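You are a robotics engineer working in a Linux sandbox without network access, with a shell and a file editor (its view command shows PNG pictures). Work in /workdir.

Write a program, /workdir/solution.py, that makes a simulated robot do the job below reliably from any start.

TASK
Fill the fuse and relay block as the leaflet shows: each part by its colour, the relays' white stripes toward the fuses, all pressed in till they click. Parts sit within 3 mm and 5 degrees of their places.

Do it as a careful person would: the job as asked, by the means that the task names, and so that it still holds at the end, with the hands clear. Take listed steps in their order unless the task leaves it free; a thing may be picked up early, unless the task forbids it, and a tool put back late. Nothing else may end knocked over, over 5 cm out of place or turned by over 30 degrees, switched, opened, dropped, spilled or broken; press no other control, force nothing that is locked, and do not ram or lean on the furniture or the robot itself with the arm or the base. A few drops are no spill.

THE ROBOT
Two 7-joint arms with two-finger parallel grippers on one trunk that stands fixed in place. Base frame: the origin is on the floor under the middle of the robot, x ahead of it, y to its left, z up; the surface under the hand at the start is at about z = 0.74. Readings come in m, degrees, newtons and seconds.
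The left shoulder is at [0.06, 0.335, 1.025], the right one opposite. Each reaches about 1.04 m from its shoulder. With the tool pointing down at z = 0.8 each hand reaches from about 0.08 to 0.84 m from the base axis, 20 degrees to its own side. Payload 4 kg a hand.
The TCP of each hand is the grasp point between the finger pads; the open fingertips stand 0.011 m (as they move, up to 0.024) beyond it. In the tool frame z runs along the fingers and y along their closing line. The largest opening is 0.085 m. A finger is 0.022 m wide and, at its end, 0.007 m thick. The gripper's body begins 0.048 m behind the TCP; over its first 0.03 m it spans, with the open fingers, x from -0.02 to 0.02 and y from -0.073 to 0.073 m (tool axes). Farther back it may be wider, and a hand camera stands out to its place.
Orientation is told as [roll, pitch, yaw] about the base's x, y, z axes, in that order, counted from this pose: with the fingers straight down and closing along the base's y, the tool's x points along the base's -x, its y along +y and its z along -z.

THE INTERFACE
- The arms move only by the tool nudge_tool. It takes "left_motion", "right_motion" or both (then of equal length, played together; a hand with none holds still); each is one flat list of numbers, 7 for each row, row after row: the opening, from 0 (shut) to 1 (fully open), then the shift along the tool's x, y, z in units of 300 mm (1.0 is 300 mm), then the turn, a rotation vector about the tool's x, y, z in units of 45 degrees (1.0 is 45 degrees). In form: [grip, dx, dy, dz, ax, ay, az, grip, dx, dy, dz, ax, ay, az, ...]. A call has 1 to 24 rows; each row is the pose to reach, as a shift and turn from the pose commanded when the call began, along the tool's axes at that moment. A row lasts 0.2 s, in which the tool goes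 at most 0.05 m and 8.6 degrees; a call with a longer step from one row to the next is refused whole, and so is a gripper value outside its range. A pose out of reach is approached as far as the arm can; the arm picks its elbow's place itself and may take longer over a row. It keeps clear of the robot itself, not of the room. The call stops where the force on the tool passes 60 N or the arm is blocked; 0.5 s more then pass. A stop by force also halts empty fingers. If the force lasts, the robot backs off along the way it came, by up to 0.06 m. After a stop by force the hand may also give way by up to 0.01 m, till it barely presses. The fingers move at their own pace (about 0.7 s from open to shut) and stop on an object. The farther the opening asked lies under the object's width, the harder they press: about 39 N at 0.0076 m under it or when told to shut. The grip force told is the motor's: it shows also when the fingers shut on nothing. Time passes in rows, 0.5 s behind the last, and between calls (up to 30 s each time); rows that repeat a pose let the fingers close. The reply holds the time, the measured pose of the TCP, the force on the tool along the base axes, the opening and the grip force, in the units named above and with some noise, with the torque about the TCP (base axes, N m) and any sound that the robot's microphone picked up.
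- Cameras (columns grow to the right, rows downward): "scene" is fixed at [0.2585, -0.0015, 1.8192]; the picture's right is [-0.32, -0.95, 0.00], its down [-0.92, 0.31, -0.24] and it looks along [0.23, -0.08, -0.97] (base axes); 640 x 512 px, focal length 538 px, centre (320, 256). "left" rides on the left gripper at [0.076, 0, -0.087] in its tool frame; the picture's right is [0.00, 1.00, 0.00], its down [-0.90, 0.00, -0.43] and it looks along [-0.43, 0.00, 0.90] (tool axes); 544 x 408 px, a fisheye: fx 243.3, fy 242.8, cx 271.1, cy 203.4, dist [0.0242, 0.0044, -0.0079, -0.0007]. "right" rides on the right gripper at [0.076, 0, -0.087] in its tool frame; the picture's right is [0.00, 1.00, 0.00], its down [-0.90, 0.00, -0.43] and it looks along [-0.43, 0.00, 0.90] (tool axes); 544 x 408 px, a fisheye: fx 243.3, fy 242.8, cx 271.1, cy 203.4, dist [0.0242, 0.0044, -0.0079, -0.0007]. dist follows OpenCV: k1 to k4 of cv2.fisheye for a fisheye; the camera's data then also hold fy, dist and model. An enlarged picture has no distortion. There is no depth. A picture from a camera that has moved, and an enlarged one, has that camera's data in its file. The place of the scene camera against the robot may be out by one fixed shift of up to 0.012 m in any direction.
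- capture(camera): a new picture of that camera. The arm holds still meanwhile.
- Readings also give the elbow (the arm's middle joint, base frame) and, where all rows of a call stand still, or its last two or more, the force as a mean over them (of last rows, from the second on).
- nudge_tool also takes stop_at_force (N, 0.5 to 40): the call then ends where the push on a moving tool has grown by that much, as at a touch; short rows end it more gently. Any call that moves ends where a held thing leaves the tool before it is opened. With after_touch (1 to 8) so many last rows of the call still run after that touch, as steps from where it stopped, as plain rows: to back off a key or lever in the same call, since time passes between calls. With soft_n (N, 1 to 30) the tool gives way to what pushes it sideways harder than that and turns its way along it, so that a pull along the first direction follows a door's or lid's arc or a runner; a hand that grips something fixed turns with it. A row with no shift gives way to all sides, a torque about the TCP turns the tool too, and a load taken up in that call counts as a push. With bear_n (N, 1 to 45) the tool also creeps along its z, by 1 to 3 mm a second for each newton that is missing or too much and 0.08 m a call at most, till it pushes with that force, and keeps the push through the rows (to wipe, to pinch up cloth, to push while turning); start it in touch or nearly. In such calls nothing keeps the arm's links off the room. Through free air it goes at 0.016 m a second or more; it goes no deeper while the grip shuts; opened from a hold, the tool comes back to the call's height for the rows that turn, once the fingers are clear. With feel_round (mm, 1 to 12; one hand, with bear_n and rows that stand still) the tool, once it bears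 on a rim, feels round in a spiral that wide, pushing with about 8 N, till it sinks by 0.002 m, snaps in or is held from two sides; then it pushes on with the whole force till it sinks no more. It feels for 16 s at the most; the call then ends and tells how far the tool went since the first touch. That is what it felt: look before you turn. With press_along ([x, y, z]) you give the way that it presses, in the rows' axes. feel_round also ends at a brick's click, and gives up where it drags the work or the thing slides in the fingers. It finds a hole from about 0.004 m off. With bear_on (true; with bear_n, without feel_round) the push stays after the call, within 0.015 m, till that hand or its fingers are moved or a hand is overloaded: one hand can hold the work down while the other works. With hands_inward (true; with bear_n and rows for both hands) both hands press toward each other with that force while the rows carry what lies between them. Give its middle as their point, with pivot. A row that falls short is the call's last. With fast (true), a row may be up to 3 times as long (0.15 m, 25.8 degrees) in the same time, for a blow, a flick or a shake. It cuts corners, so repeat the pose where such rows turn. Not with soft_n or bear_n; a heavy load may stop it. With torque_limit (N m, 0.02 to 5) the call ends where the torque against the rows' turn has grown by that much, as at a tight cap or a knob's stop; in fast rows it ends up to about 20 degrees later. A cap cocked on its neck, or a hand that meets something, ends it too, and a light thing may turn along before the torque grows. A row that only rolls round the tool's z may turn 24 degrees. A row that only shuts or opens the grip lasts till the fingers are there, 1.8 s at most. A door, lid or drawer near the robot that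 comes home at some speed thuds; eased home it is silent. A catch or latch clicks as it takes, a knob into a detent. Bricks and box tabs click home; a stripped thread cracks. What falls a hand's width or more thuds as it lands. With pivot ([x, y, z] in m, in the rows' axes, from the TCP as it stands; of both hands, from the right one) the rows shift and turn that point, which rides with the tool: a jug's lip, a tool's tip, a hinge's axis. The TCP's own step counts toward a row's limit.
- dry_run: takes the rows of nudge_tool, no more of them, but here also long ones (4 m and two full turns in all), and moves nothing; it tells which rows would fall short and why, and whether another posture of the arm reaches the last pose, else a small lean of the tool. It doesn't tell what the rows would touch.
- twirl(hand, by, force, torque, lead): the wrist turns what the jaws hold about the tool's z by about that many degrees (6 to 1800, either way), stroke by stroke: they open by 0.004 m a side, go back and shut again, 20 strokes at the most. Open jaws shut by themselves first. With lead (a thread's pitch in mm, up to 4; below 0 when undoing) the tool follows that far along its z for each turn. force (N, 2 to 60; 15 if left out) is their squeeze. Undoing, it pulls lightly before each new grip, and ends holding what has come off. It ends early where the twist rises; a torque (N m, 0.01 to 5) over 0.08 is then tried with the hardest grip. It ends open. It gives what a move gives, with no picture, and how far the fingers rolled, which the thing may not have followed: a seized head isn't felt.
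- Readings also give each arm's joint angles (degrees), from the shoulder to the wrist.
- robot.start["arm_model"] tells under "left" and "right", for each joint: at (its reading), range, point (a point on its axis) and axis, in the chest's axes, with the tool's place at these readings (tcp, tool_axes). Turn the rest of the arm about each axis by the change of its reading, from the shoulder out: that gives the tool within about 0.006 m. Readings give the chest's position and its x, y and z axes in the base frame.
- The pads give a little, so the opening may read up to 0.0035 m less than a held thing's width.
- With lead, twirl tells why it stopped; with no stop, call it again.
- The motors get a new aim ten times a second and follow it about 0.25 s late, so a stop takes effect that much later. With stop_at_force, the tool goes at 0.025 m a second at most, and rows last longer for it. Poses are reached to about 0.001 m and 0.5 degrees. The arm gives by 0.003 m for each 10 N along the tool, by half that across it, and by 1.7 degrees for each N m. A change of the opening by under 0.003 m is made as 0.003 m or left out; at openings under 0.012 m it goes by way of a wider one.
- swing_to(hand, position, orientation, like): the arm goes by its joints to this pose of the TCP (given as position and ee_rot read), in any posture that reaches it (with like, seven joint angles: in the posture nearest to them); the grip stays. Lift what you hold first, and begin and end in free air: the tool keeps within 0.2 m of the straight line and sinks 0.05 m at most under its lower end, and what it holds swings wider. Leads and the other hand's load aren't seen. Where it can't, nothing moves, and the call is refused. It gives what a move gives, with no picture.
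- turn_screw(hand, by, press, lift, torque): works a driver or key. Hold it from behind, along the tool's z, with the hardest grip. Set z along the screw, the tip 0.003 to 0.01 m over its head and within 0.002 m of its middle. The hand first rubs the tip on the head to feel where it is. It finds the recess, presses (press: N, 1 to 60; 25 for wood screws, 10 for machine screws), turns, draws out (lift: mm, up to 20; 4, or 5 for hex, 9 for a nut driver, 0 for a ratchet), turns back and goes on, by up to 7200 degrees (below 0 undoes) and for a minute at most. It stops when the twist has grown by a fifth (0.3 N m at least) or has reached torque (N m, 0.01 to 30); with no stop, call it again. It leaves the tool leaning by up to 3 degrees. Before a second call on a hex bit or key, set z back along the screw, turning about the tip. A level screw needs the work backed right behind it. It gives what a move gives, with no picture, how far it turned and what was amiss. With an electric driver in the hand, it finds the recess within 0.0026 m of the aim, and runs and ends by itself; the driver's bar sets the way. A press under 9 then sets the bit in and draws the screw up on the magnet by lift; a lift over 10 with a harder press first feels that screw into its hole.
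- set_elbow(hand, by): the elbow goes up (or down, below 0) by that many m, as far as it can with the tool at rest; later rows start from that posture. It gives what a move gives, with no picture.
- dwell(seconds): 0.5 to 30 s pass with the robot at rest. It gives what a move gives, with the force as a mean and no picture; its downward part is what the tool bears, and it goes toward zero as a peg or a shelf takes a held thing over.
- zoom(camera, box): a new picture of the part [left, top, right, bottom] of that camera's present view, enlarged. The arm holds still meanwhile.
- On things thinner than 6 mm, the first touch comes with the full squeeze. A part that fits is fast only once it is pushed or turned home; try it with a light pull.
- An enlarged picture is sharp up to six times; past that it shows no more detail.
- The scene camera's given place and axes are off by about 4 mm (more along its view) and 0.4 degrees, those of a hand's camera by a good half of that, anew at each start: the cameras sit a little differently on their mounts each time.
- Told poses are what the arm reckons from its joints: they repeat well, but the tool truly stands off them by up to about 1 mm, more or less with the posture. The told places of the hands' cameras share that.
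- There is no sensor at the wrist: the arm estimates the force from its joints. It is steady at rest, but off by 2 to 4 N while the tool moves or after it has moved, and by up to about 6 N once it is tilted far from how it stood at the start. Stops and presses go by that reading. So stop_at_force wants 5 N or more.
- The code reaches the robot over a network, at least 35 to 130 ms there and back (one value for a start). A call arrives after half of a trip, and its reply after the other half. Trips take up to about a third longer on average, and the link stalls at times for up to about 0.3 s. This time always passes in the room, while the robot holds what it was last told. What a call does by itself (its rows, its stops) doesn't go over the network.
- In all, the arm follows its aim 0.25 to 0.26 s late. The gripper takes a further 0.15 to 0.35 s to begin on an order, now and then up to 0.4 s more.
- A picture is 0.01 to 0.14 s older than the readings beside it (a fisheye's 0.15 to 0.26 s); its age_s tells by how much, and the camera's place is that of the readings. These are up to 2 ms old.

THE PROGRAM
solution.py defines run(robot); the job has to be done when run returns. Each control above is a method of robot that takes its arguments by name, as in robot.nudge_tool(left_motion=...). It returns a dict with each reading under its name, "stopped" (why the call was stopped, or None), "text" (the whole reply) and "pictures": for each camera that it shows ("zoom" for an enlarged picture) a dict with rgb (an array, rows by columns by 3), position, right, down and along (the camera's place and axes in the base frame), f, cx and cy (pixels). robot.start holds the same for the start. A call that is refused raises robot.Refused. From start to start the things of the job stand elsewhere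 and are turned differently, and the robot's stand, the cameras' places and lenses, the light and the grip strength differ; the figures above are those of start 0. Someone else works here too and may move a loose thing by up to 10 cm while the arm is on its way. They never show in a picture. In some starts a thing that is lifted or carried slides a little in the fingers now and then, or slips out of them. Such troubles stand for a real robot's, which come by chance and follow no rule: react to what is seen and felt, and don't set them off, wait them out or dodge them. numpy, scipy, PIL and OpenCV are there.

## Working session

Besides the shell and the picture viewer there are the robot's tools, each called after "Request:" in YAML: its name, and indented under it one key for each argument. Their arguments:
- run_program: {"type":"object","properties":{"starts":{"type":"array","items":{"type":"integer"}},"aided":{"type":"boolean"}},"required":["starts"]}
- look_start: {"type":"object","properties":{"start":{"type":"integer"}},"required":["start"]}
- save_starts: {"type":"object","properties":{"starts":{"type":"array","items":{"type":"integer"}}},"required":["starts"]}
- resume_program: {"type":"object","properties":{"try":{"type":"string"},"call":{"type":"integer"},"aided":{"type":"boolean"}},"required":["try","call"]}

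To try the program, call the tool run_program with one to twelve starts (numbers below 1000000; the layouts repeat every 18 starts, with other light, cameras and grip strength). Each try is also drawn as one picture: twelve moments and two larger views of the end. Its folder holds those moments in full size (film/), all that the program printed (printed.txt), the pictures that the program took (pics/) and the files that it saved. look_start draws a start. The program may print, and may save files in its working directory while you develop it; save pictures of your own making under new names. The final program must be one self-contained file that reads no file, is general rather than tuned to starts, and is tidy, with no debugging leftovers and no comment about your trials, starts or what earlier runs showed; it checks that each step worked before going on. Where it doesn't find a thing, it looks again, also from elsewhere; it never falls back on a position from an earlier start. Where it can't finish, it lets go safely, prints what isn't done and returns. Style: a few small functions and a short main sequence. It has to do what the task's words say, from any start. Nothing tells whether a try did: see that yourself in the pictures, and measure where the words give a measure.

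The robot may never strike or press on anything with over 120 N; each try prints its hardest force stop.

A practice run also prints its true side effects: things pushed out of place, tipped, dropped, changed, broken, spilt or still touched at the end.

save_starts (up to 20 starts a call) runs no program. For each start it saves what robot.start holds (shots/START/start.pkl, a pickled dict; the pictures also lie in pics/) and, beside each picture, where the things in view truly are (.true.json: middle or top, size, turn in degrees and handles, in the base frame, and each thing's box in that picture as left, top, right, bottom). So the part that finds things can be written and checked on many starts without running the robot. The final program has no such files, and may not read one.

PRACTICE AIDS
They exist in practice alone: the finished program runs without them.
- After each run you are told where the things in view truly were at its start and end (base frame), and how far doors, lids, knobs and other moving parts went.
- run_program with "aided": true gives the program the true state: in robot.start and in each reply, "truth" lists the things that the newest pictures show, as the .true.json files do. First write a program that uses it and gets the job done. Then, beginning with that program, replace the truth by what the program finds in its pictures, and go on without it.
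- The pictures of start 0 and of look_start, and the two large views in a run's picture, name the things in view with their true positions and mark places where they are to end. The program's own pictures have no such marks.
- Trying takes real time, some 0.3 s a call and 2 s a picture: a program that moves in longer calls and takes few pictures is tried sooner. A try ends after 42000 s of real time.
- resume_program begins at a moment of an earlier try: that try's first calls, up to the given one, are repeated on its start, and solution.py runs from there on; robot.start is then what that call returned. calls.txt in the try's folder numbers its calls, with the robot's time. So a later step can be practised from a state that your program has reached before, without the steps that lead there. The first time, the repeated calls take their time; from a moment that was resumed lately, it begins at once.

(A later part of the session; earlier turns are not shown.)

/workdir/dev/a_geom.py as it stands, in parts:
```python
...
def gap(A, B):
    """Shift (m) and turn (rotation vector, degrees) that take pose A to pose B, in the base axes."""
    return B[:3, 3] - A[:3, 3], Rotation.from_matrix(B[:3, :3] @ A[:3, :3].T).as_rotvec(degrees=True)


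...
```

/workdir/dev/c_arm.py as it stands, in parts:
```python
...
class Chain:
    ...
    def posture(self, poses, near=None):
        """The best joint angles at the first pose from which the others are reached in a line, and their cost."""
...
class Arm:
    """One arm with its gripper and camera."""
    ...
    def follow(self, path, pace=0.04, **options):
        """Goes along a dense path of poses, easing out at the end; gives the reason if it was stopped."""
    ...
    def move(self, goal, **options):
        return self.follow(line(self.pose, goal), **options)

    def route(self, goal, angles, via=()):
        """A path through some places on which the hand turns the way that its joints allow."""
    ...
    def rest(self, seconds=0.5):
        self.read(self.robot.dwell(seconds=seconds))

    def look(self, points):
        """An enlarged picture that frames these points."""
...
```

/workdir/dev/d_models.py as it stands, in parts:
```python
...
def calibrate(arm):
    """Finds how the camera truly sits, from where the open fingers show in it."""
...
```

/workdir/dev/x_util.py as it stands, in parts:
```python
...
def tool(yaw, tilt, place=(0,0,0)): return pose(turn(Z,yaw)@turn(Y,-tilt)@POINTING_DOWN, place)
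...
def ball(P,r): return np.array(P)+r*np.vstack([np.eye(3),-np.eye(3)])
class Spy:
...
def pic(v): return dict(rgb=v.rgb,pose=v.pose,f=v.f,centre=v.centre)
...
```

View /workdir/pics/z0.png

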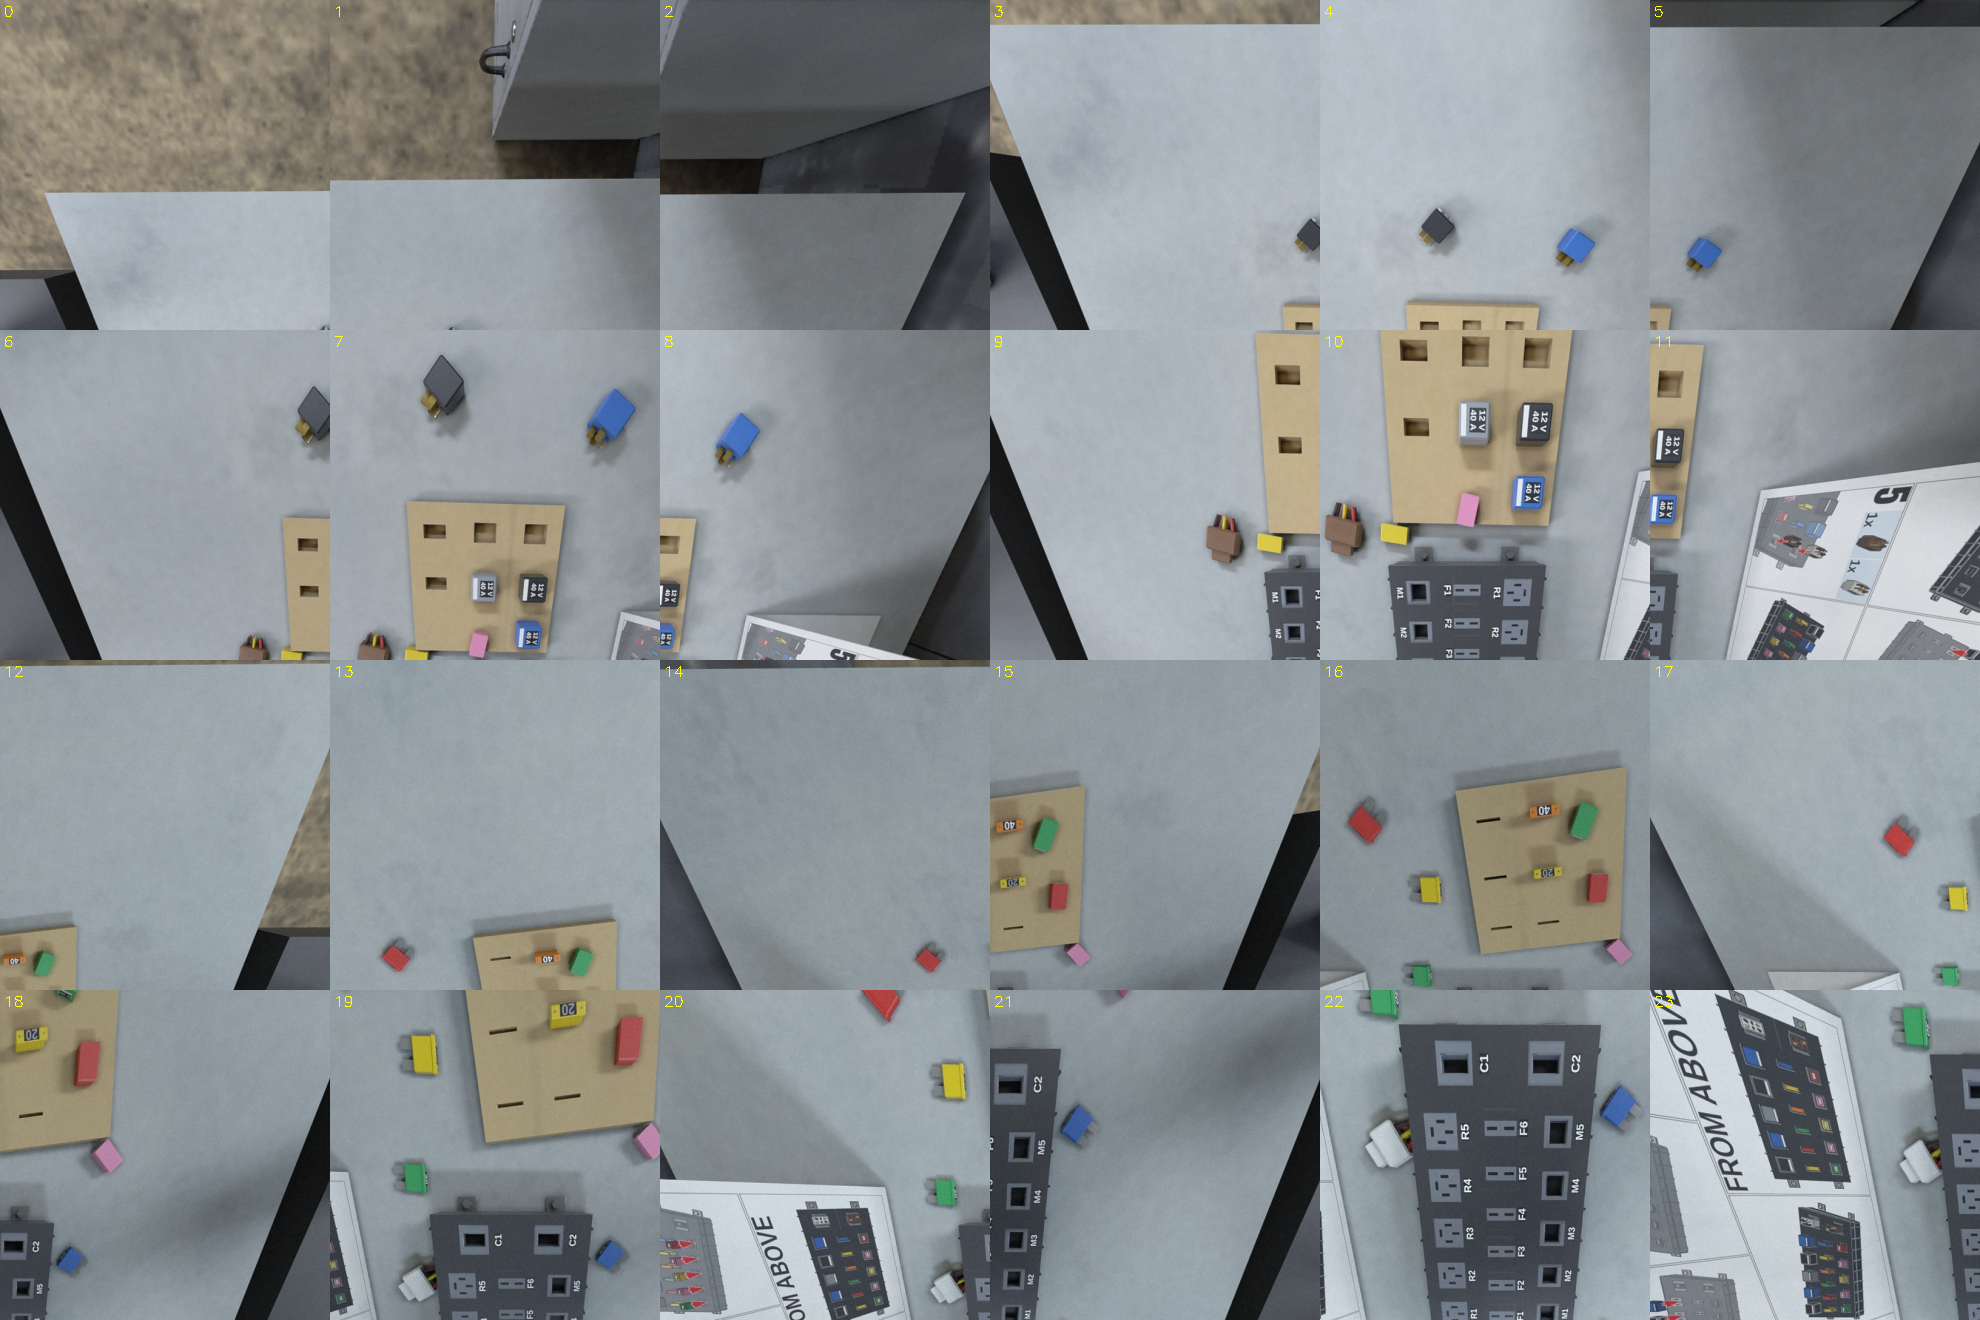

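```bash
cd /workdir/dev; cat > e11.py <<'E'
def go(A,G):
    q,c=A.chain.posture([G],A.angles); r=A.follow(A.route(G,q))
    if r or np.linalg.norm(gap(A.pose,G)[0])>.003: print(r,gap(A.pose,G),A.angles,q.round(),round(c,2),A.reply['time'])
def run(robot):
    robot=Spy(robot)
    arms=Arm(robot,'left'),Arm(robot,'right')
    for A in arms:
        s=A.chain.side
        go(A,tool(-90*s,0,[.45,s*.5,1.0]))
    out=[];tr=[]
    for A in arms:
        s=A.chain.side
        c=calibrate(A)
        for xs,y in ((.68,.42),(.52,.28),(.65,.14),(.52,0)):
            G=tool(-90*s,0,[xs,s*y,1.0]); go(A,G); A.rest()
            for x in (.40,.60,.80):
                v=A.look(ball([x,s*(y+.05),.75],.13))
                out.append(dict(pic(v),tool=A.pose,arm=A.name))
        A.move(tool(-90*s,0,[.45,s*.5,1.0]))
    pickle.dump(dict(views=out,start={k:v for k,v in robot.start.items() if k!='pictures'}),open('survey.pkl','wb'))
E
cat a_geom.py b_view.py c_arm.py d_models.py x_util.py e11.py > ../solution.py
```

```text
(no output)
```

Request:
run_program:
  starts: [18,19,20,21,22,23,24,25,26,27,28,29]
  aided: true

```text
start 18: the program ran to its end; ended at 56 s after 54 calls; force stops 0; side effects: none; picture: runs/013_start18/film.png
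truly, at the start (base frame, m): black cube relay middle [0.549, 0.368, 0.754], turned -132.0 degrees; blue cube relay middle [0.711, 0.345, 0.754], turned -122.0 degrees; grey cube relay middle [0.591, 0.19, 0.766], turned -91.0 degrees; black cube relay middle [0.647, 0.189, 0.766], turned -91.0 degrees; blue cube relay middle [0.646, 0.133, 0.766], turned -91.0 degrees; yellow blade fuse middle [0.536, -0.387, 0.763], turned -84.0 degrees; red blade fuse middle [0.726, -0.437, 0.744], turned -136.0 degrees; green blade fuse middle [0.697, -0.26, 0.744], turned -3.0 degrees; orange blade fuse middle [0.542, -0.442, 0.763], turned -84.0 degrees; yellow blade fuse middle [0.674, -0.367, 0.744], turned -1.0 degrees; blue blade fuse middle [0.46, -0.171, 0.744], turned 147.0 degrees; green cartridge fuse middle [0.501, -0.434, 0.765], turned 162.0 degrees; pink cartridge fuse middle [0.586, 0.118, 0.765], turned -12.0 degrees; yellow cartridge fuse middle [0.503, 0.095, 0.747], turned 81.0 degrees; pink cartridge fuse middle [0.438, -0.294, 0.747], turned 46.0 degrees; red cartridge fuse middle [0.479, -0.37, 0.765], turned 1.0 degrees
truly, at the end (base frame, m): black cube relay middle [0.549, 0.368, 0.754], turned -132.0 degrees; blue cube relay middle [0.711, 0.345, 0.754], turned -122.0 degrees; grey cube relay middle [0.591, 0.19, 0.766], turned -91.0 degrees; black cube relay middle [0.647, 0.189, 0.766], turned -91.0 degrees; blue cube relay middle [0.646, 0.133, 0.766], turned -91.0 degrees; yellow blade fuse middle [0.536, -0.387, 0.763], turned -84.0 degrees; red blade fuse middle [0.726, -0.437, 0.744], turned -136.0 degrees; green blade fuse middle [0.697, -0.26, 0.744], turned -3.0 degrees; orange blade fuse middle [0.542, -0.442, 0.763], turned -84.0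 degrees; yellow blade fuse middle [0.674, -0.367, 0.744], turned -1.0 degrees; blue blade fuse middle [0.46, -0.171, 0.744], turned 147.0 degrees; green cartridge fuse middle [0.501, -0.434, 0.765], turned 162.0 degrees; pink cartridge fuse middle [0.586, 0.118, 0.765], turned -12.0 degrees; yellow cartridge fuse middle [0.503, 0.095, 0.747], turned 81.0 degrees; pink cartridge fuse middle [0.438, -0.294, 0.747], turned 46.0 degrees; red cartridge fuse middle [0.479, -0.37, 0.765], turned 1.0 degrees

start 19: the program ran to its end; ended at 52 s after 53 calls; force stops 0; side effects: none; picture: runs/013_start19/film.png
truly, at the start (base frame, m): black cube relay middle [0.586, 0.529, 0.754], turned -157.0 degrees; blue cube relay middle [0.768, 0.446, 0.754], turned 61.0 degrees; grey cube relay middle [0.562, 0.42, 0.766], turned -91.0 degrees; black cube relay middle [0.685, 0.409, 0.754], turned 124.0 degrees; blue cube relay middle [0.617, 0.363, 0.766], turned -91.0 degrees; yellow blade fuse middle [0.547, -0.156, 0.763], turned -90.0 degrees; red blade fuse middle [0.798, -0.213, 0.744], turned -53.0 degrees; green blade fuse middle [0.703, -0.055, 0.744], turned -156.0 degrees; orange blade fuse middle [0.487, -0.328, 0.744], turned -69.0 degrees; yellow blade fuse middle [0.827, -0.147, 0.744], turned 25.0 degrees; blue blade fuse middle [0.547, -0.1, 0.763], turned -90.0 degrees; green cartridge fuse middle [0.487, -0.269, 0.747], turned -176.0 degrees; pink cartridge fuse middle [0.548, 0.339, 0.765], turned -34.0 degrees; yellow cartridge fuse middle [0.511, 0.348, 0.765], turned 16.0 degrees; pink cartridge fuse middle [0.472, -0.115, 0.765], turned 147.0 degrees; red cartridge fuse middle [0.491, -0.156, 0.772], turned -90.0 degrees
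truly, at the end (base frame, m): black cube relay middle [0.586, 0.529, 0.754], turned -157.0 degrees; blue cube relay middle [0.768, 0.446, 0.754], turned 61.0 degrees; grey cube relay middle [0.562, 0.42, 0.766], turned -91.0 degrees; black cube relay middle [0.685, 0.409, 0.754], turned 124.0 degrees; blue cube relay middle [0.617, 0.363, 0.766], turned -91.0 degrees; yellow blade fuse middle [0.547, -0.156, 0.763], turned -90.0 degrees; red blade fuse middle [0.798, -0.213, 0.744], turned -53.0 degrees; green blade fuse middle [0.703, -0.055, 0.744], turned -156.0 degrees; orange blade fuse middle [0.487, -0.328, 0.744], turned -69.0 degrees; yellow blade fuse middle [0.827, -0.147, 0.744], turned 25.0 degrees; blue blade fuse middle [0.547, -0.1, 0.763], turned -90.0 degrees; green cartridge fuse middle [0.487, -0.269, 0.747], turned -176.0 degrees; pink cartridge fuse middle [0.548, 0.339, 0.765], turned -34.0 degrees; yellow cartridge fuse middle [0.511, 0.348, 0.765], turned 16.0 degrees; pink cartridge fuse middle [0.472, -0.115, 0.765], turned 147.0 degrees; red cartridge fuse middle [0.491, -0.156, 0.772], turned -90.0 degrees

start 20: the program ran to its end; ended at 53 s after 53 calls; force stops 0; side effects: none; picture: runs/013_start20/film.png
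truly, at the start (base frame, m): black cube relay middle [0.585, 0.411, 0.766], turned -90.0 degrees; blue cube relay middle [0.809, 0.366, 0.754], turned 178.0 degrees; grey cube relay middle [0.585, 0.355, 0.766], turned -90.0 degrees; black cube relay middle [0.733, 0.359, 0.754], turned -57.0 degrees; blue cube relay middle [0.713, 0.29, 0.754], turned -112.0 degrees; yellow blade fuse middle [0.604, -0.203, 0.763], turned -96.0 degrees; red blade fuse middle [0.654, -0.264, 0.763], turned -96.0 degrees; green blade fuse middle [0.665, -0.153, 0.763], turned -96.0 degrees; orange blade fuse middle [0.596, -0.38, 0.744], turned -85.0 degrees; yellow blade fuse middle [0.66, -0.209, 0.763], turned -96.0 degrees; blue blade fuse middle [0.609, -0.147, 0.763], turned -96.0 degrees; green cartridge fuse middle [0.5, -0.331, 0.747], turned -4.0 degrees; pink cartridge fuse middle [0.621, 0.277, 0.765], turned 163.0 degrees; yellow cartridge fuse middle [0.493, 0.245, 0.749], turned -103.0 degrees; pink cartridge fuse middle [0.546, -0.131, 0.765], turned -46.0 degrees; red cartridge fuse middle [0.456, -0.179, 0.747], turned -33.0 degrees
truly, at the end (base frame, m): black cube relay middle [0.585, 0.411, 0.766], turned -90.0 degrees; blue cube relay middle [0.809, 0.366, 0.754], turned 178.0 degrees; grey cube relay middle [0.585, 0.355, 0.766], turned -90.0 degrees; black cube relay middle [0.733, 0.359, 0.754], turned -57.0 degrees; blue cube relay middle [0.713, 0.29, 0.754], turned -112.0 degrees; yellow blade fuse middle [0.604, -0.203, 0.763], turned -96.0 degrees; red blade fuse middle [0.654, -0.264, 0.763], turned -96.0 degrees; green blade fuse middle [0.665, -0.153, 0.763], turned -96.0 degrees; orange blade fuse middle [0.596, -0.38, 0.744], turned -85.0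 degrees; yellow blade fuse middle [0.66, -0.209, 0.763], turned -96.0 degrees; blue blade fuse middle [0.609, -0.147, 0.763], turned -96.0 degrees; green cartridge fuse middle [0.5, -0.331, 0.747], turned -4.0 degrees; pink cartridge fuse middle [0.621, 0.277, 0.765], turned 163.0 degrees; yellow cartridge fuse middle [0.493, 0.245, 0.749], turned -103.0 degrees; pink cartridge fuse middle [0.546, -0.131, 0.765], turned -46.0 degrees; red cartridge fuse middle [0.456, -0.179, 0.747], turned -33.0 degrees

start 21: the program ran to its end; ended at 51 s after 53 calls; force stops 0; side effects: none; picture: runs/013_start21/film.png
truly, at the start (base frame, m): black cube relay middle [0.521, 0.508, 0.754], turned 129.0 degrees; blue cube relay middle [0.724, 0.47, 0.754], turned 159.0 degrees; grey cube relay middle [0.585, 0.355, 0.766], turned -90.0 degrees; black cube relay middle [0.776, 0.354, 0.754], turned -28.0 degrees; blue cube relay middle [0.704, 0.252, 0.754], turned 160.0 degrees; yellow blade fuse middle [0.516, -0.193, 0.763], turned -86.0 degrees; red blade fuse middle [0.805, -0.161, 0.744], turned 143.0 degrees; green blade fuse middle [0.69, -0.101, 0.744], turned -71.0 degrees; orange blade fuse middle [0.676, -0.345, 0.744], turned -173.0 degrees; yellow blade fuse middle [0.702, -0.188, 0.744], turned 103.0 degrees; blue blade fuse middle [0.484, -0.091, 0.744], turned -44.0 degrees; green cartridge fuse middle [0.402, -0.261, 0.747], turned -152.0 degrees; pink cartridge fuse middle [0.626, 0.307, 0.765], turned -78.0 degrees; yellow cartridge fuse middle [0.503, 0.325, 0.765], turned -24.0 degrees; pink cartridge fuse middle [0.407, -0.158, 0.749], turned 137.0 degrees; red cartridge fuse middle [0.419, -0.196, 0.749], turned -142.0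 degrees
truly, at the end (base frame, m): black cube relay middle [0.521, 0.508, 0.754], turned 129.0 degrees; blue cube relay middle [0.724, 0.47, 0.754], turned 159.0 degrees; grey cube relay middle [0.585, 0.355, 0.766], turned -90.0 degrees; black cube relay middle [0.776, 0.354, 0.754], turned -28.0 degrees; blue cube relay middle [0.704, 0.252, 0.754], turned 160.0 degrees; yellow blade fuse middle [0.516, -0.193, 0.763], turned -86.0 degrees; red blade fuse middle [0.805, -0.161, 0.744], turned 143.0 degrees; green blade fuse middle [0.69, -0.101, 0.744], turned -71.0 degrees; orange blade fuse middle [0.676, -0.345, 0.744], turned -173.0 degrees; yellow blade fuse middle [0.702, -0.188, 0.744], turned 103.0 degrees; blue blade fuse middle [0.484, -0.091, 0.744], turned -44.0 degrees; green cartridge fuse middle [0.402, -0.261, 0.747], turned -152.0 degrees; pink cartridge fuse middle [0.626, 0.307, 0.765], turned -78.0 degrees; yellow cartridge fuse middle [0.503, 0.325, 0.765], turned -24.0 degrees; pink cartridge fuse middle [0.407, -0.158, 0.749], turned 137.0 degrees; red cartridge fuse middle [0.419, -0.196, 0.749], turned -142.0 degrees

start 22: the program ran to its end; ended at 57 s after 54 calls; force stops 0; side effects: none; picture: runs/013_start22/film.png
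truly, at the start (base frame, m): black cube relay middle [0.604, 0.339, 0.766], turned -84.0 degrees; blue cube relay middle [0.681, 0.443, 0.754], turned 120.0 degrees; grey cube relay middle [0.609, 0.283, 0.766], turned -84.0 degrees; black cube relay middle [0.745, 0.262, 0.754], turned 146.0 degrees; blue cube relay middle [0.771, 0.199, 0.754], turned -52.0 degrees; yellow blade fuse middle [0.635, -0.265, 0.763], turned -90.0 degrees; red blade fuse middle [0.772, -0.34, 0.744], turned 171.0 degrees; green blade fuse middle [0.683, -0.161, 0.745], turned 108.0 degrees; orange blade fuse middle [0.502, -0.311, 0.744], turned 64.0 degrees; yellow blade fuse middle [0.881, -0.221, 0.744], turned 22.0 degrees; blue blade fuse middle [0.644, -0.159, 0.744], turned 132.0 degrees; green cartridge fuse middle [0.582, -0.381, 0.747], turned -180.0 degrees; pink cartridge fuse middle [0.642, 0.243, 0.765], turned -86.0 degrees; yellow cartridge fuse middle [0.489, 0.195, 0.747], turned 157.0 degrees; pink cartridge fuse middle [0.546, -0.162, 0.747], turned 144.0 degrees; red cartridge fuse middle [0.519, -0.29, 0.75], turned -102.0 degrees
truly, at the end (base frame, m): black cube relay middle [0.604, 0.339, 0.766], turned -84.0 degrees; blue cube relay middle [0.681, 0.443, 0.754], turned 120.0 degrees; grey cube relay middle [0.609, 0.283, 0.766], turned -84.0 degrees; black cube relay middle [0.745, 0.262, 0.754], turned 146.0 degrees; blue cube relay middle [0.771, 0.199, 0.754], turned -52.0 degrees; yellow blade fuse middle [0.635, -0.265, 0.763], turned -90.0 degrees; red blade fuse middle [0.772, -0.34, 0.744], turned 171.0 degrees; green blade fuse middle [0.683, -0.161, 0.745], turned 108.0 degrees; orange blade fuse middle [0.502, -0.311, 0.744], turned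 64.0 degrees; yellow blade fuse middle [0.881, -0.221, 0.744], turned 22.0 degrees; blue blade fuse middle [0.644, -0.159, 0.744], turned 132.0 degrees; green cartridge fuse middle [0.582, -0.381, 0.747], turned -180.0 degrees; pink cartridge fuse middle [0.642, 0.243, 0.765], turned -86.0 degrees; yellow cartridge fuse middle [0.489, 0.195, 0.747], turned 157.0 degrees; pink cartridge fuse middle [0.546, -0.162, 0.747], turned 144.0 degrees; red cartridge fuse middle [0.519, -0.29, 0.75], turned -102.0 degrees

start 23: the program ran to its end; ended at 56 s after 54 calls; force stops 0; side effects: none; picture: runs/013_start23/film.png
truly, at the start (base frame, m): black cube relay middle [0.573, 0.384, 0.766], turned -86.0 degrees; blue cube relay middle [0.629, 0.387, 0.766], turned -86.0 degrees; grey cube relay middle [0.577, 0.328, 0.766], turned -86.0 degrees; black cube relay middle [0.633, 0.331, 0.766], turned -86.0 degrees; blue cube relay middle [0.636, 0.275, 0.766], turned -86.0 degrees; yellow blade fuse middle [0.585, -0.265, 0.763], turned -90.0 degrees; red blade fuse middle [0.737, -0.389, 0.744], turned -74.0 degrees; green blade fuse middle [0.641, -0.209, 0.763], turned -90.0 degrees; orange blade fuse middle [0.585, -0.321, 0.763], turned -90.0 degrees; yellow blade fuse middle [0.684, -0.145, 0.744], turned -92.0 degrees; blue blade fuse middle [0.601, -0.146, 0.744], turned 24.0 degrees; green cartridge fuse middle [0.444, -0.325, 0.747], turned 164.0 degrees; pink cartridge fuse middle [0.587, 0.186, 0.747], turned 89.0 degrees; yellow cartridge fuse middle [0.451, 0.162, 0.747], turned -154.0 degrees; pink cartridge fuse middle [0.486, -0.16, 0.747], turned -60.0 degrees; red cartridge fuse middle [0.467, -0.235, 0.747], turned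 71.0 degrees
truly, at the end (base frame, m): black cube relay middle [0.573, 0.384, 0.766], turned -86.0 degrees; blue cube relay middle [0.629, 0.387, 0.766], turned -86.0 degrees; grey cube relay middle [0.577, 0.328, 0.766], turned -86.0 degrees; black cube relay middle [0.633, 0.331, 0.766], turned -86.0 degrees; blue cube relay middle [0.636, 0.275, 0.766], turned -86.0 degrees; yellow blade fuse middle [0.585, -0.265, 0.763], turned -90.0 degrees; red blade fuse middle [0.737, -0.389, 0.744], turned -74.0 degrees; green blade fuse middle [0.641, -0.209, 0.763], turned -90.0 degrees; orange blade fuse middle [0.585, -0.321, 0.763], turned -90.0 degrees; yellow blade fuse middle [0.684, -0.145, 0.744], turned -92.0 degrees; blue blade fuse middle [0.601, -0.146, 0.744], turned 24.0 degrees; green cartridge fuse middle [0.444, -0.325, 0.747], turned 164.0 degrees; pink cartridge fuse middle [0.587, 0.186, 0.747], turned 89.0 degrees; yellow cartridge fuse middle [0.451, 0.162, 0.747], turned -154.0 degrees; pink cartridge fuse middle [0.486, -0.16, 0.747], turned -60.0 degrees; red cartridge fuse middle [0.467, -0.235, 0.747], turned 71.0 degrees

start 24: the program ran to its end; ended at 62 s after 54 calls; force stops 0; side effects: none; picture: runs/013_start24/film.png
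truly, at the start (base frame, m): black cube relay middle [0.462, 0.342, 0.754], turned -99.0 degrees; blue cube relay middle [0.706, 0.228, 0.754], turned -97.0 degrees; grey cube relay middle [0.585, 0.205, 0.766], turned -90.0 degrees; black cube relay middle [0.641, 0.205, 0.766], turned -90.0 degrees; blue cube relay middle [0.698, 0.056, 0.754], turned -172.0 degrees; yellow blade fuse middle [0.585, -0.365, 0.763], turned -90.0 degrees; red blade fuse middle [0.661, -0.505, 0.744], turned -1.0 degrees; green blade fuse middle [0.667, -0.281, 0.763], turned 56.0 degrees; orange blade fuse middle [0.517, -0.506, 0.744], turned 59.0 degrees; yellow blade fuse middle [0.641, -0.365, 0.763], turned -90.0 degrees; blue blade fuse middle [0.585, -0.309, 0.763], turned -90.0 degrees; green cartridge fuse middle [0.458, -0.462, 0.747], turned 110.0 degrees; pink cartridge fuse middle [0.575, 0.108, 0.756], turned 1.0 degrees; yellow cartridge fuse middle [0.522, 0.17, 0.765], turned -98.0 degrees; pink cartridge fuse middle [0.486, -0.253, 0.747], turned 117.0 degrees; red cartridge fuse middle [0.451, -0.362, 0.747], turned -94.0 degrees
truly, at the end (base frame, m): black cube relay middle [0.462, 0.342, 0.754], turned -99.0 degrees; blue cube relay middle [0.706, 0.228, 0.754], turned -97.0 degrees; grey cube relay middle [0.585, 0.205, 0.766], turned -90.0 degrees; black cube relay middle [0.641, 0.205, 0.766], turned -90.0 degrees; blue cube relay middle [0.698, 0.056, 0.754], turned -172.0 degrees; yellow blade fuse middle [0.585, -0.365, 0.763], turned -90.0 degrees; red blade fuse middle [0.661, -0.505, 0.744], turned -1.0 degrees; green blade fuse middle [0.667, -0.281, 0.763], turned 56.0 degrees; orange blade fuse middle [0.517, -0.506, 0.744], turned 59.0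 degrees; yellow blade fuse middle [0.641, -0.365, 0.763], turned -90.0 degrees; blue blade fuse middle [0.585, -0.309, 0.763], turned -90.0 degrees; green cartridge fuse middle [0.458, -0.462, 0.747], turned 110.0 degrees; pink cartridge fuse middle [0.575, 0.108, 0.756], turned 1.0 degrees; yellow cartridge fuse middle [0.522, 0.17, 0.765], turned -98.0 degrees; pink cartridge fuse middle [0.486, -0.253, 0.747], turned 117.0 degrees; red cartridge fuse middle [0.451, -0.362, 0.747], turned -94.0 degrees

start 25: the program ran to its end; ended at 55 s after 53 calls; force stops 0; side effects: none; picture: runs/013_start25/film.png
truly, at the start (base frame, m): black cube relay middle [0.587, 0.341, 0.766], turned -80.0 degrees; blue cube relay middle [0.628, 0.452, 0.754], turned -11.0 degrees; grey cube relay middle [0.597, 0.286, 0.766], turned -80.0 degrees; black cube relay middle [0.749, 0.29, 0.754], turned -86.0 degrees; blue cube relay middle [0.769, 0.16, 0.754], turned -83.0 degrees; yellow blade fuse middle [0.635, -0.265, 0.763], turned -90.0 degrees; red blade fuse middle [0.691, -0.321, 0.763], turned -90.0 degrees; green blade fuse middle [0.773, -0.115, 0.744], turned 154.0 degrees; orange blade fuse middle [0.506, -0.407, 0.744], turned -79.0 degrees; yellow blade fuse middle [0.691, -0.265, 0.763], turned -90.0 degrees; blue blade fuse middle [0.635, -0.209, 0.763], turned -90.0 degrees; green cartridge fuse middle [0.544, -0.378, 0.749], turned 103.0 degrees; pink cartridge fuse middle [0.606, 0.231, 0.772], turned -80.0 degrees; yellow cartridge fuse middle [0.543, 0.227, 0.765], turned -42.0 degrees; pink cartridge fuse middle [0.582, -0.161, 0.747], turned 66.0 degrees; red cartridge fuse middle [0.48, -0.292, 0.747], turned 12.0 degrees
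truly, at the end (base frame, m): black cube relay middle [0.587, 0.341, 0.766], turned -80.0 degrees; blue cube relay middle [0.628, 0.452, 0.754], turned -11.0 degrees; grey cube relay middle [0.597, 0.286, 0.766], turned -80.0 degrees; black cube relay middle [0.749, 0.29, 0.754], turned -86.0 degrees; blue cube relay middle [0.769, 0.16, 0.754], turned -83.0 degrees; yellow blade fuse middle [0.635, -0.265, 0.763], turned -90.0 degrees; red blade fuse middle [0.691, -0.321, 0.763], turned -90.0 degrees; green blade fuse middle [0.773, -0.115, 0.744], turned 154.0 degrees; orange blade fuse middle [0.506, -0.407, 0.744], turned -79.0 degrees; yellow blade fuse middle [0.691, -0.265, 0.763], turned -90.0 degrees; blue blade fuse middle [0.635, -0.209, 0.763], turned -90.0 degrees; green cartridge fuse middle [0.544, -0.378, 0.749], turned 103.0 degrees; pink cartridge fuse middle [0.606, 0.231, 0.772], turned -80.0 degrees; yellow cartridge fuse middle [0.543, 0.227, 0.765], turned -42.0 degrees; pink cartridge fuse middle [0.582, -0.161, 0.747], turned 66.0 degrees; red cartridge fuse middle [0.48, -0.292, 0.747], turned 12.0 degrees

start 26: the program ran to its end; ended at 57 s after 54 calls; force stops 0; side effects: none; picture: runs/013_start26/film.png
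truly, at the start (base frame, m): black cube relay middle [0.585, 0.261, 0.766], turned -90.0 degrees; blue cube relay middle [0.641, 0.261, 0.766], turned -90.0 degrees; grey cube relay middle [0.585, 0.205, 0.766], turned -90.0 degrees; black cube relay middle [0.641, 0.205, 0.766], turned -90.0 degrees; blue cube relay middle [0.641, 0.149, 0.766], turned -90.0 degrees; yellow blade fuse middle [0.585, -0.365, 0.763], turned -90.0 degrees; red blade fuse middle [0.548, -0.488, 0.744], turned 154.0 degrees; green blade fuse middle [0.641, -0.309, 0.763], turned -90.0 degrees; orange blade fuse middle [0.585, -0.421, 0.763], turned -90.0 degrees; yellow blade fuse middle [0.641, -0.365, 0.763], turned -90.0 degrees; blue blade fuse middle [0.591, -0.246, 0.744], turned -164.0 degrees; green cartridge fuse middle [0.433, -0.399, 0.747], turned 12.0 degrees; pink cartridge fuse middle [0.606, 0.083, 0.747], turned -49.0 degrees; yellow cartridge fuse middle [0.452, 0.084, 0.747], turned 176.0 degrees; pink cartridge fuse middle [0.429, -0.293, 0.747], turned -5.0 degrees; red cartridge fuse middle [0.456, -0.335, 0.747], turned -57.0 degrees
truly, at the end (base frame, m): black cube relay middle [0.585, 0.261, 0.766], turned -90.0 degrees; blue cube relay middle [0.641, 0.261, 0.766], turned -90.0 degrees; grey cube relay middle [0.585, 0.205, 0.766], turned -90.0 degrees; black cube relay middle [0.641, 0.205, 0.766], turned -90.0 degrees; blue cube relay middle [0.641, 0.149, 0.766], turned -90.0 degrees; yellow blade fuse middle [0.585, -0.365, 0.763], turned -90.0 degrees; red blade fuse middle [0.548, -0.488, 0.744], turned 154.0 degrees; green blade fuse middle [0.641, -0.309, 0.763], turned -90.0 degrees; orange blade fuse middle [0.585, -0.421, 0.763], turned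 -90.0 degrees; yellow blade fuse middle [0.641, -0.365, 0.763], turned -90.0 degrees; blue blade fuse middle [0.591, -0.246, 0.744], turned -164.0 degrees; green cartridge fuse middle [0.433, -0.399, 0.747], turned 12.0 degrees; pink cartridge fuse middle [0.606, 0.083, 0.747], turned -49.0 degrees; yellow cartridge fuse middle [0.452, 0.084, 0.747], turned 176.0 degrees; pink cartridge fuse middle [0.429, -0.293, 0.747], turned -5.0 degrees; red cartridge fuse middle [0.456, -0.335, 0.747], turned -57.0 degrees

start 27: the program ran to its end; ended at 57 s after 54 calls; force stops 0; side effects: none; picture: runs/013_start27/film.png
truly, at the start (base frame, m): black cube relay middle [0.641, 0.387, 0.766], turned -89.0 degrees; blue cube relay middle [0.828, 0.29, 0.754], turned 63.0 degrees; grey cube relay middle [0.642, 0.331, 0.766], turned -89.0 degrees; black cube relay middle [0.698, 0.332, 0.766], turned -89.0 degrees; blue cube relay middle [0.701, 0.206, 0.754], turned 175.0 degrees; yellow blade fuse middle [0.635, -0.265, 0.763], turned -90.0 degrees; red blade fuse middle [0.869, -0.301, 0.744], turned 76.0 degrees; green blade fuse middle [0.761, -0.213, 0.744], turned 105.0 degrees; orange blade fuse middle [0.699, -0.415, 0.744], turned 46.0 degrees; yellow blade fuse middle [0.768, -0.147, 0.744], turned -7.0 degrees; blue blade fuse middle [0.635, -0.209, 0.763], turned -90.0 degrees; green cartridge fuse middle [0.514, -0.374, 0.747], turned -74.0 degrees; pink cartridge fuse middle [0.612, 0.198, 0.749], turned -134.0 degrees; yellow cartridge fuse middle [0.528, 0.274, 0.747], turned -49.0 degrees; pink cartridge fuse middle [0.559, -0.159, 0.747], turned -159.0 degrees; red cartridge fuse middle [0.535, -0.301, 0.747], turned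 -28.0 degrees
truly, at the end (base frame, m): black cube relay middle [0.641, 0.387, 0.766], turned -89.0 degrees; blue cube relay middle [0.828, 0.29, 0.754], turned 63.0 degrees; grey cube relay middle [0.642, 0.331, 0.766], turned -89.0 degrees; black cube relay middle [0.698, 0.332, 0.766], turned -89.0 degrees; blue cube relay middle [0.701, 0.206, 0.754], turned 175.0 degrees; yellow blade fuse middle [0.635, -0.265, 0.763], turned -90.0 degrees; red blade fuse middle [0.869, -0.301, 0.744], turned 76.0 degrees; green blade fuse middle [0.761, -0.213, 0.744], turned 105.0 degrees; orange blade fuse middle [0.699, -0.415, 0.744], turned 46.0 degrees; yellow blade fuse middle [0.768, -0.147, 0.744], turned -7.0 degrees; blue blade fuse middle [0.635, -0.209, 0.763], turned -90.0 degrees; green cartridge fuse middle [0.514, -0.374, 0.747], turned -74.0 degrees; pink cartridge fuse middle [0.612, 0.198, 0.749], turned -134.0 degrees; yellow cartridge fuse middle [0.528, 0.274, 0.747], turned -49.0 degrees; pink cartridge fuse middle [0.559, -0.159, 0.747], turned -159.0 degrees; red cartridge fuse middle [0.535, -0.301, 0.747], turned -28.0 degrees

start 28: the program ran to its end; ended at 60 s after 54 calls; force stops 0; side effects: none; picture: runs/013_start28/film.png
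truly, at the start (base frame, m): black cube relay middle [0.593, 0.331, 0.754], turned -171.0 degrees; blue cube relay middle [0.787, 0.257, 0.754], turned 104.0 degrees; grey cube relay middle [0.585, 0.205, 0.766], turned -90.0 degrees; black cube relay middle [0.641, 0.205, 0.766], turned -90.0 degrees; blue cube relay middle [0.713, 0.051, 0.754], turned -136.0 degrees; yellow blade fuse middle [0.585, -0.365, 0.763], turned -90.0 degrees; red blade fuse middle [0.641, -0.421, 0.763], turned -90.0 degrees; green blade fuse middle [0.699, -0.173, 0.744], turned -174.0 degrees; orange blade fuse middle [0.647, -0.516, 0.744], turned 65.0 degrees; yellow blade fuse middle [0.731, -0.362, 0.744], turned -45.0 degrees; blue blade fuse middle [0.585, -0.309, 0.763], turned -90.0 degrees; green cartridge fuse middle [0.469, -0.438, 0.747], turned -10.0 degrees; pink cartridge fuse middle [0.553, 0.101, 0.749], turned -169.0 degrees; yellow cartridge fuse middle [0.477, 0.111, 0.747], turned 40.0 degrees; pink cartridge fuse middle [0.47, -0.282, 0.747], turned -14.0 degrees; red cartridge fuse middle [0.481, -0.387, 0.747], turned 75.0 degrees
truly, at the end (base frame, m): black cube relay middle [0.593, 0.331, 0.754], turned -171.0 degrees; blue cube relay middle [0.787, 0.257, 0.754], turned 104.0 degrees; grey cube relay middle [0.585, 0.205, 0.766], turned -90.0 degrees; black cube relay middle [0.641, 0.205, 0.766], turned -90.0 degrees; blue cube relay middle [0.713, 0.051, 0.754], turned -136.0 degrees; yellow blade fuse middle [0.585, -0.365, 0.763], turned -90.0 degrees; red blade fuse middle [0.641, -0.421, 0.763], turned -90.0 degrees; green blade fuse middle [0.699, -0.173, 0.744], turned -174.0 degrees; orange blade fuse middle [0.647, -0.516, 0.744],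 turned 65.0 degrees; yellow blade fuse middle [0.731, -0.362, 0.744], turned -45.0 degrees; blue blade fuse middle [0.585, -0.309, 0.763], turned -90.0 degrees; green cartridge fuse middle [0.469, -0.438, 0.747], turned -10.0 degrees; pink cartridge fuse middle [0.553, 0.101, 0.749], turned -169.0 degrees; yellow cartridge fuse middle [0.477, 0.111, 0.747], turned 40.0 degrees; pink cartridge fuse middle [0.47, -0.282, 0.747], turned -14.0 degrees; red cartridge fuse middle [0.481, -0.387, 0.747], turned 75.0 degrees

start 29: the program ran to its end; ended at 60 s after 54 calls; force stops 0; side effects: none; picture: runs/013_start29/film.png
truly, at the start (base frame, m): black cube relay middle [0.635, 0.411, 0.766], turned -90.0 degrees; blue cube relay middle [0.782, 0.391, 0.754], turned 93.0 degrees; grey cube relay middle [0.635, 0.355, 0.766], turned -90.0 degrees; black cube relay middle [0.691, 0.355, 0.766], turned -90.0 degrees; blue cube relay middle [0.787, 0.202, 0.754], turned 63.0 degrees; yellow blade fuse middle [0.588, -0.186, 0.763], turned -72.0 degrees; red blade fuse middle [0.84, -0.308, 0.744], turned 175.0 degrees; green blade fuse middle [0.786, -0.152, 0.744], turned 47.0 degrees; orange blade fuse middle [0.613, -0.356, 0.744], turned 128.0 degrees; yellow blade fuse middle [0.641, -0.168, 0.763], turned -72.0 degrees; blue blade fuse middle [0.571, -0.133, 0.763], turned -72.0 degrees; green cartridge fuse middle [0.541, -0.337, 0.747], turned -31.0 degrees; pink cartridge fuse middle [0.669, 0.241, 0.747], turned -25.0 degrees; yellow cartridge fuse middle [0.51, 0.323, 0.749], turned -174.0 degrees; pink cartridge fuse middle [0.525, -0.165, 0.765], turned -24.0 degrees; red cartridge fuse middle [0.529, -0.241, 0.765],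 turned 167.0 degrees
truly, at the end (base frame, m): black cube relay middle [0.635, 0.411, 0.766], turned -90.0 degrees; blue cube relay middle [0.782, 0.391, 0.754], turned 93.0 degrees; grey cube relay middle [0.635, 0.355, 0.766], turned -90.0 degrees; black cube relay middle [0.691, 0.355, 0.766], turned -90.0 degrees; blue cube relay middle [0.787, 0.202, 0.754], turned 63.0 degrees; yellow blade fuse middle [0.588, -0.186, 0.763], turned -72.0 degrees; red blade fuse middle [0.84, -0.308, 0.744], turned 175.0 degrees; green blade fuse middle [0.786, -0.152, 0.744], turned 47.0 degrees; orange blade fuse middle [0.613, -0.356, 0.744], turned 128.0 degrees; yellow blade fuse middle [0.641, -0.168, 0.763], turned -72.0 degrees; blue blade fuse middle [0.571, -0.133, 0.763], turned -72.0 degrees; green cartridge fuse middle [0.541, -0.337, 0.747], turned -31.0 degrees; pink cartridge fuse middle [0.669, 0.241, 0.747], turned -25.0 degrees; yellow cartridge fuse middle [0.51, 0.323, 0.749], turned -174.0 degrees; pink cartridge fuse middle [0.525, -0.165, 0.765], turned -24.0 degrees; red cartridge fuse middle [0.529, -0.241, 0.765], turned 167.0 degrees
```

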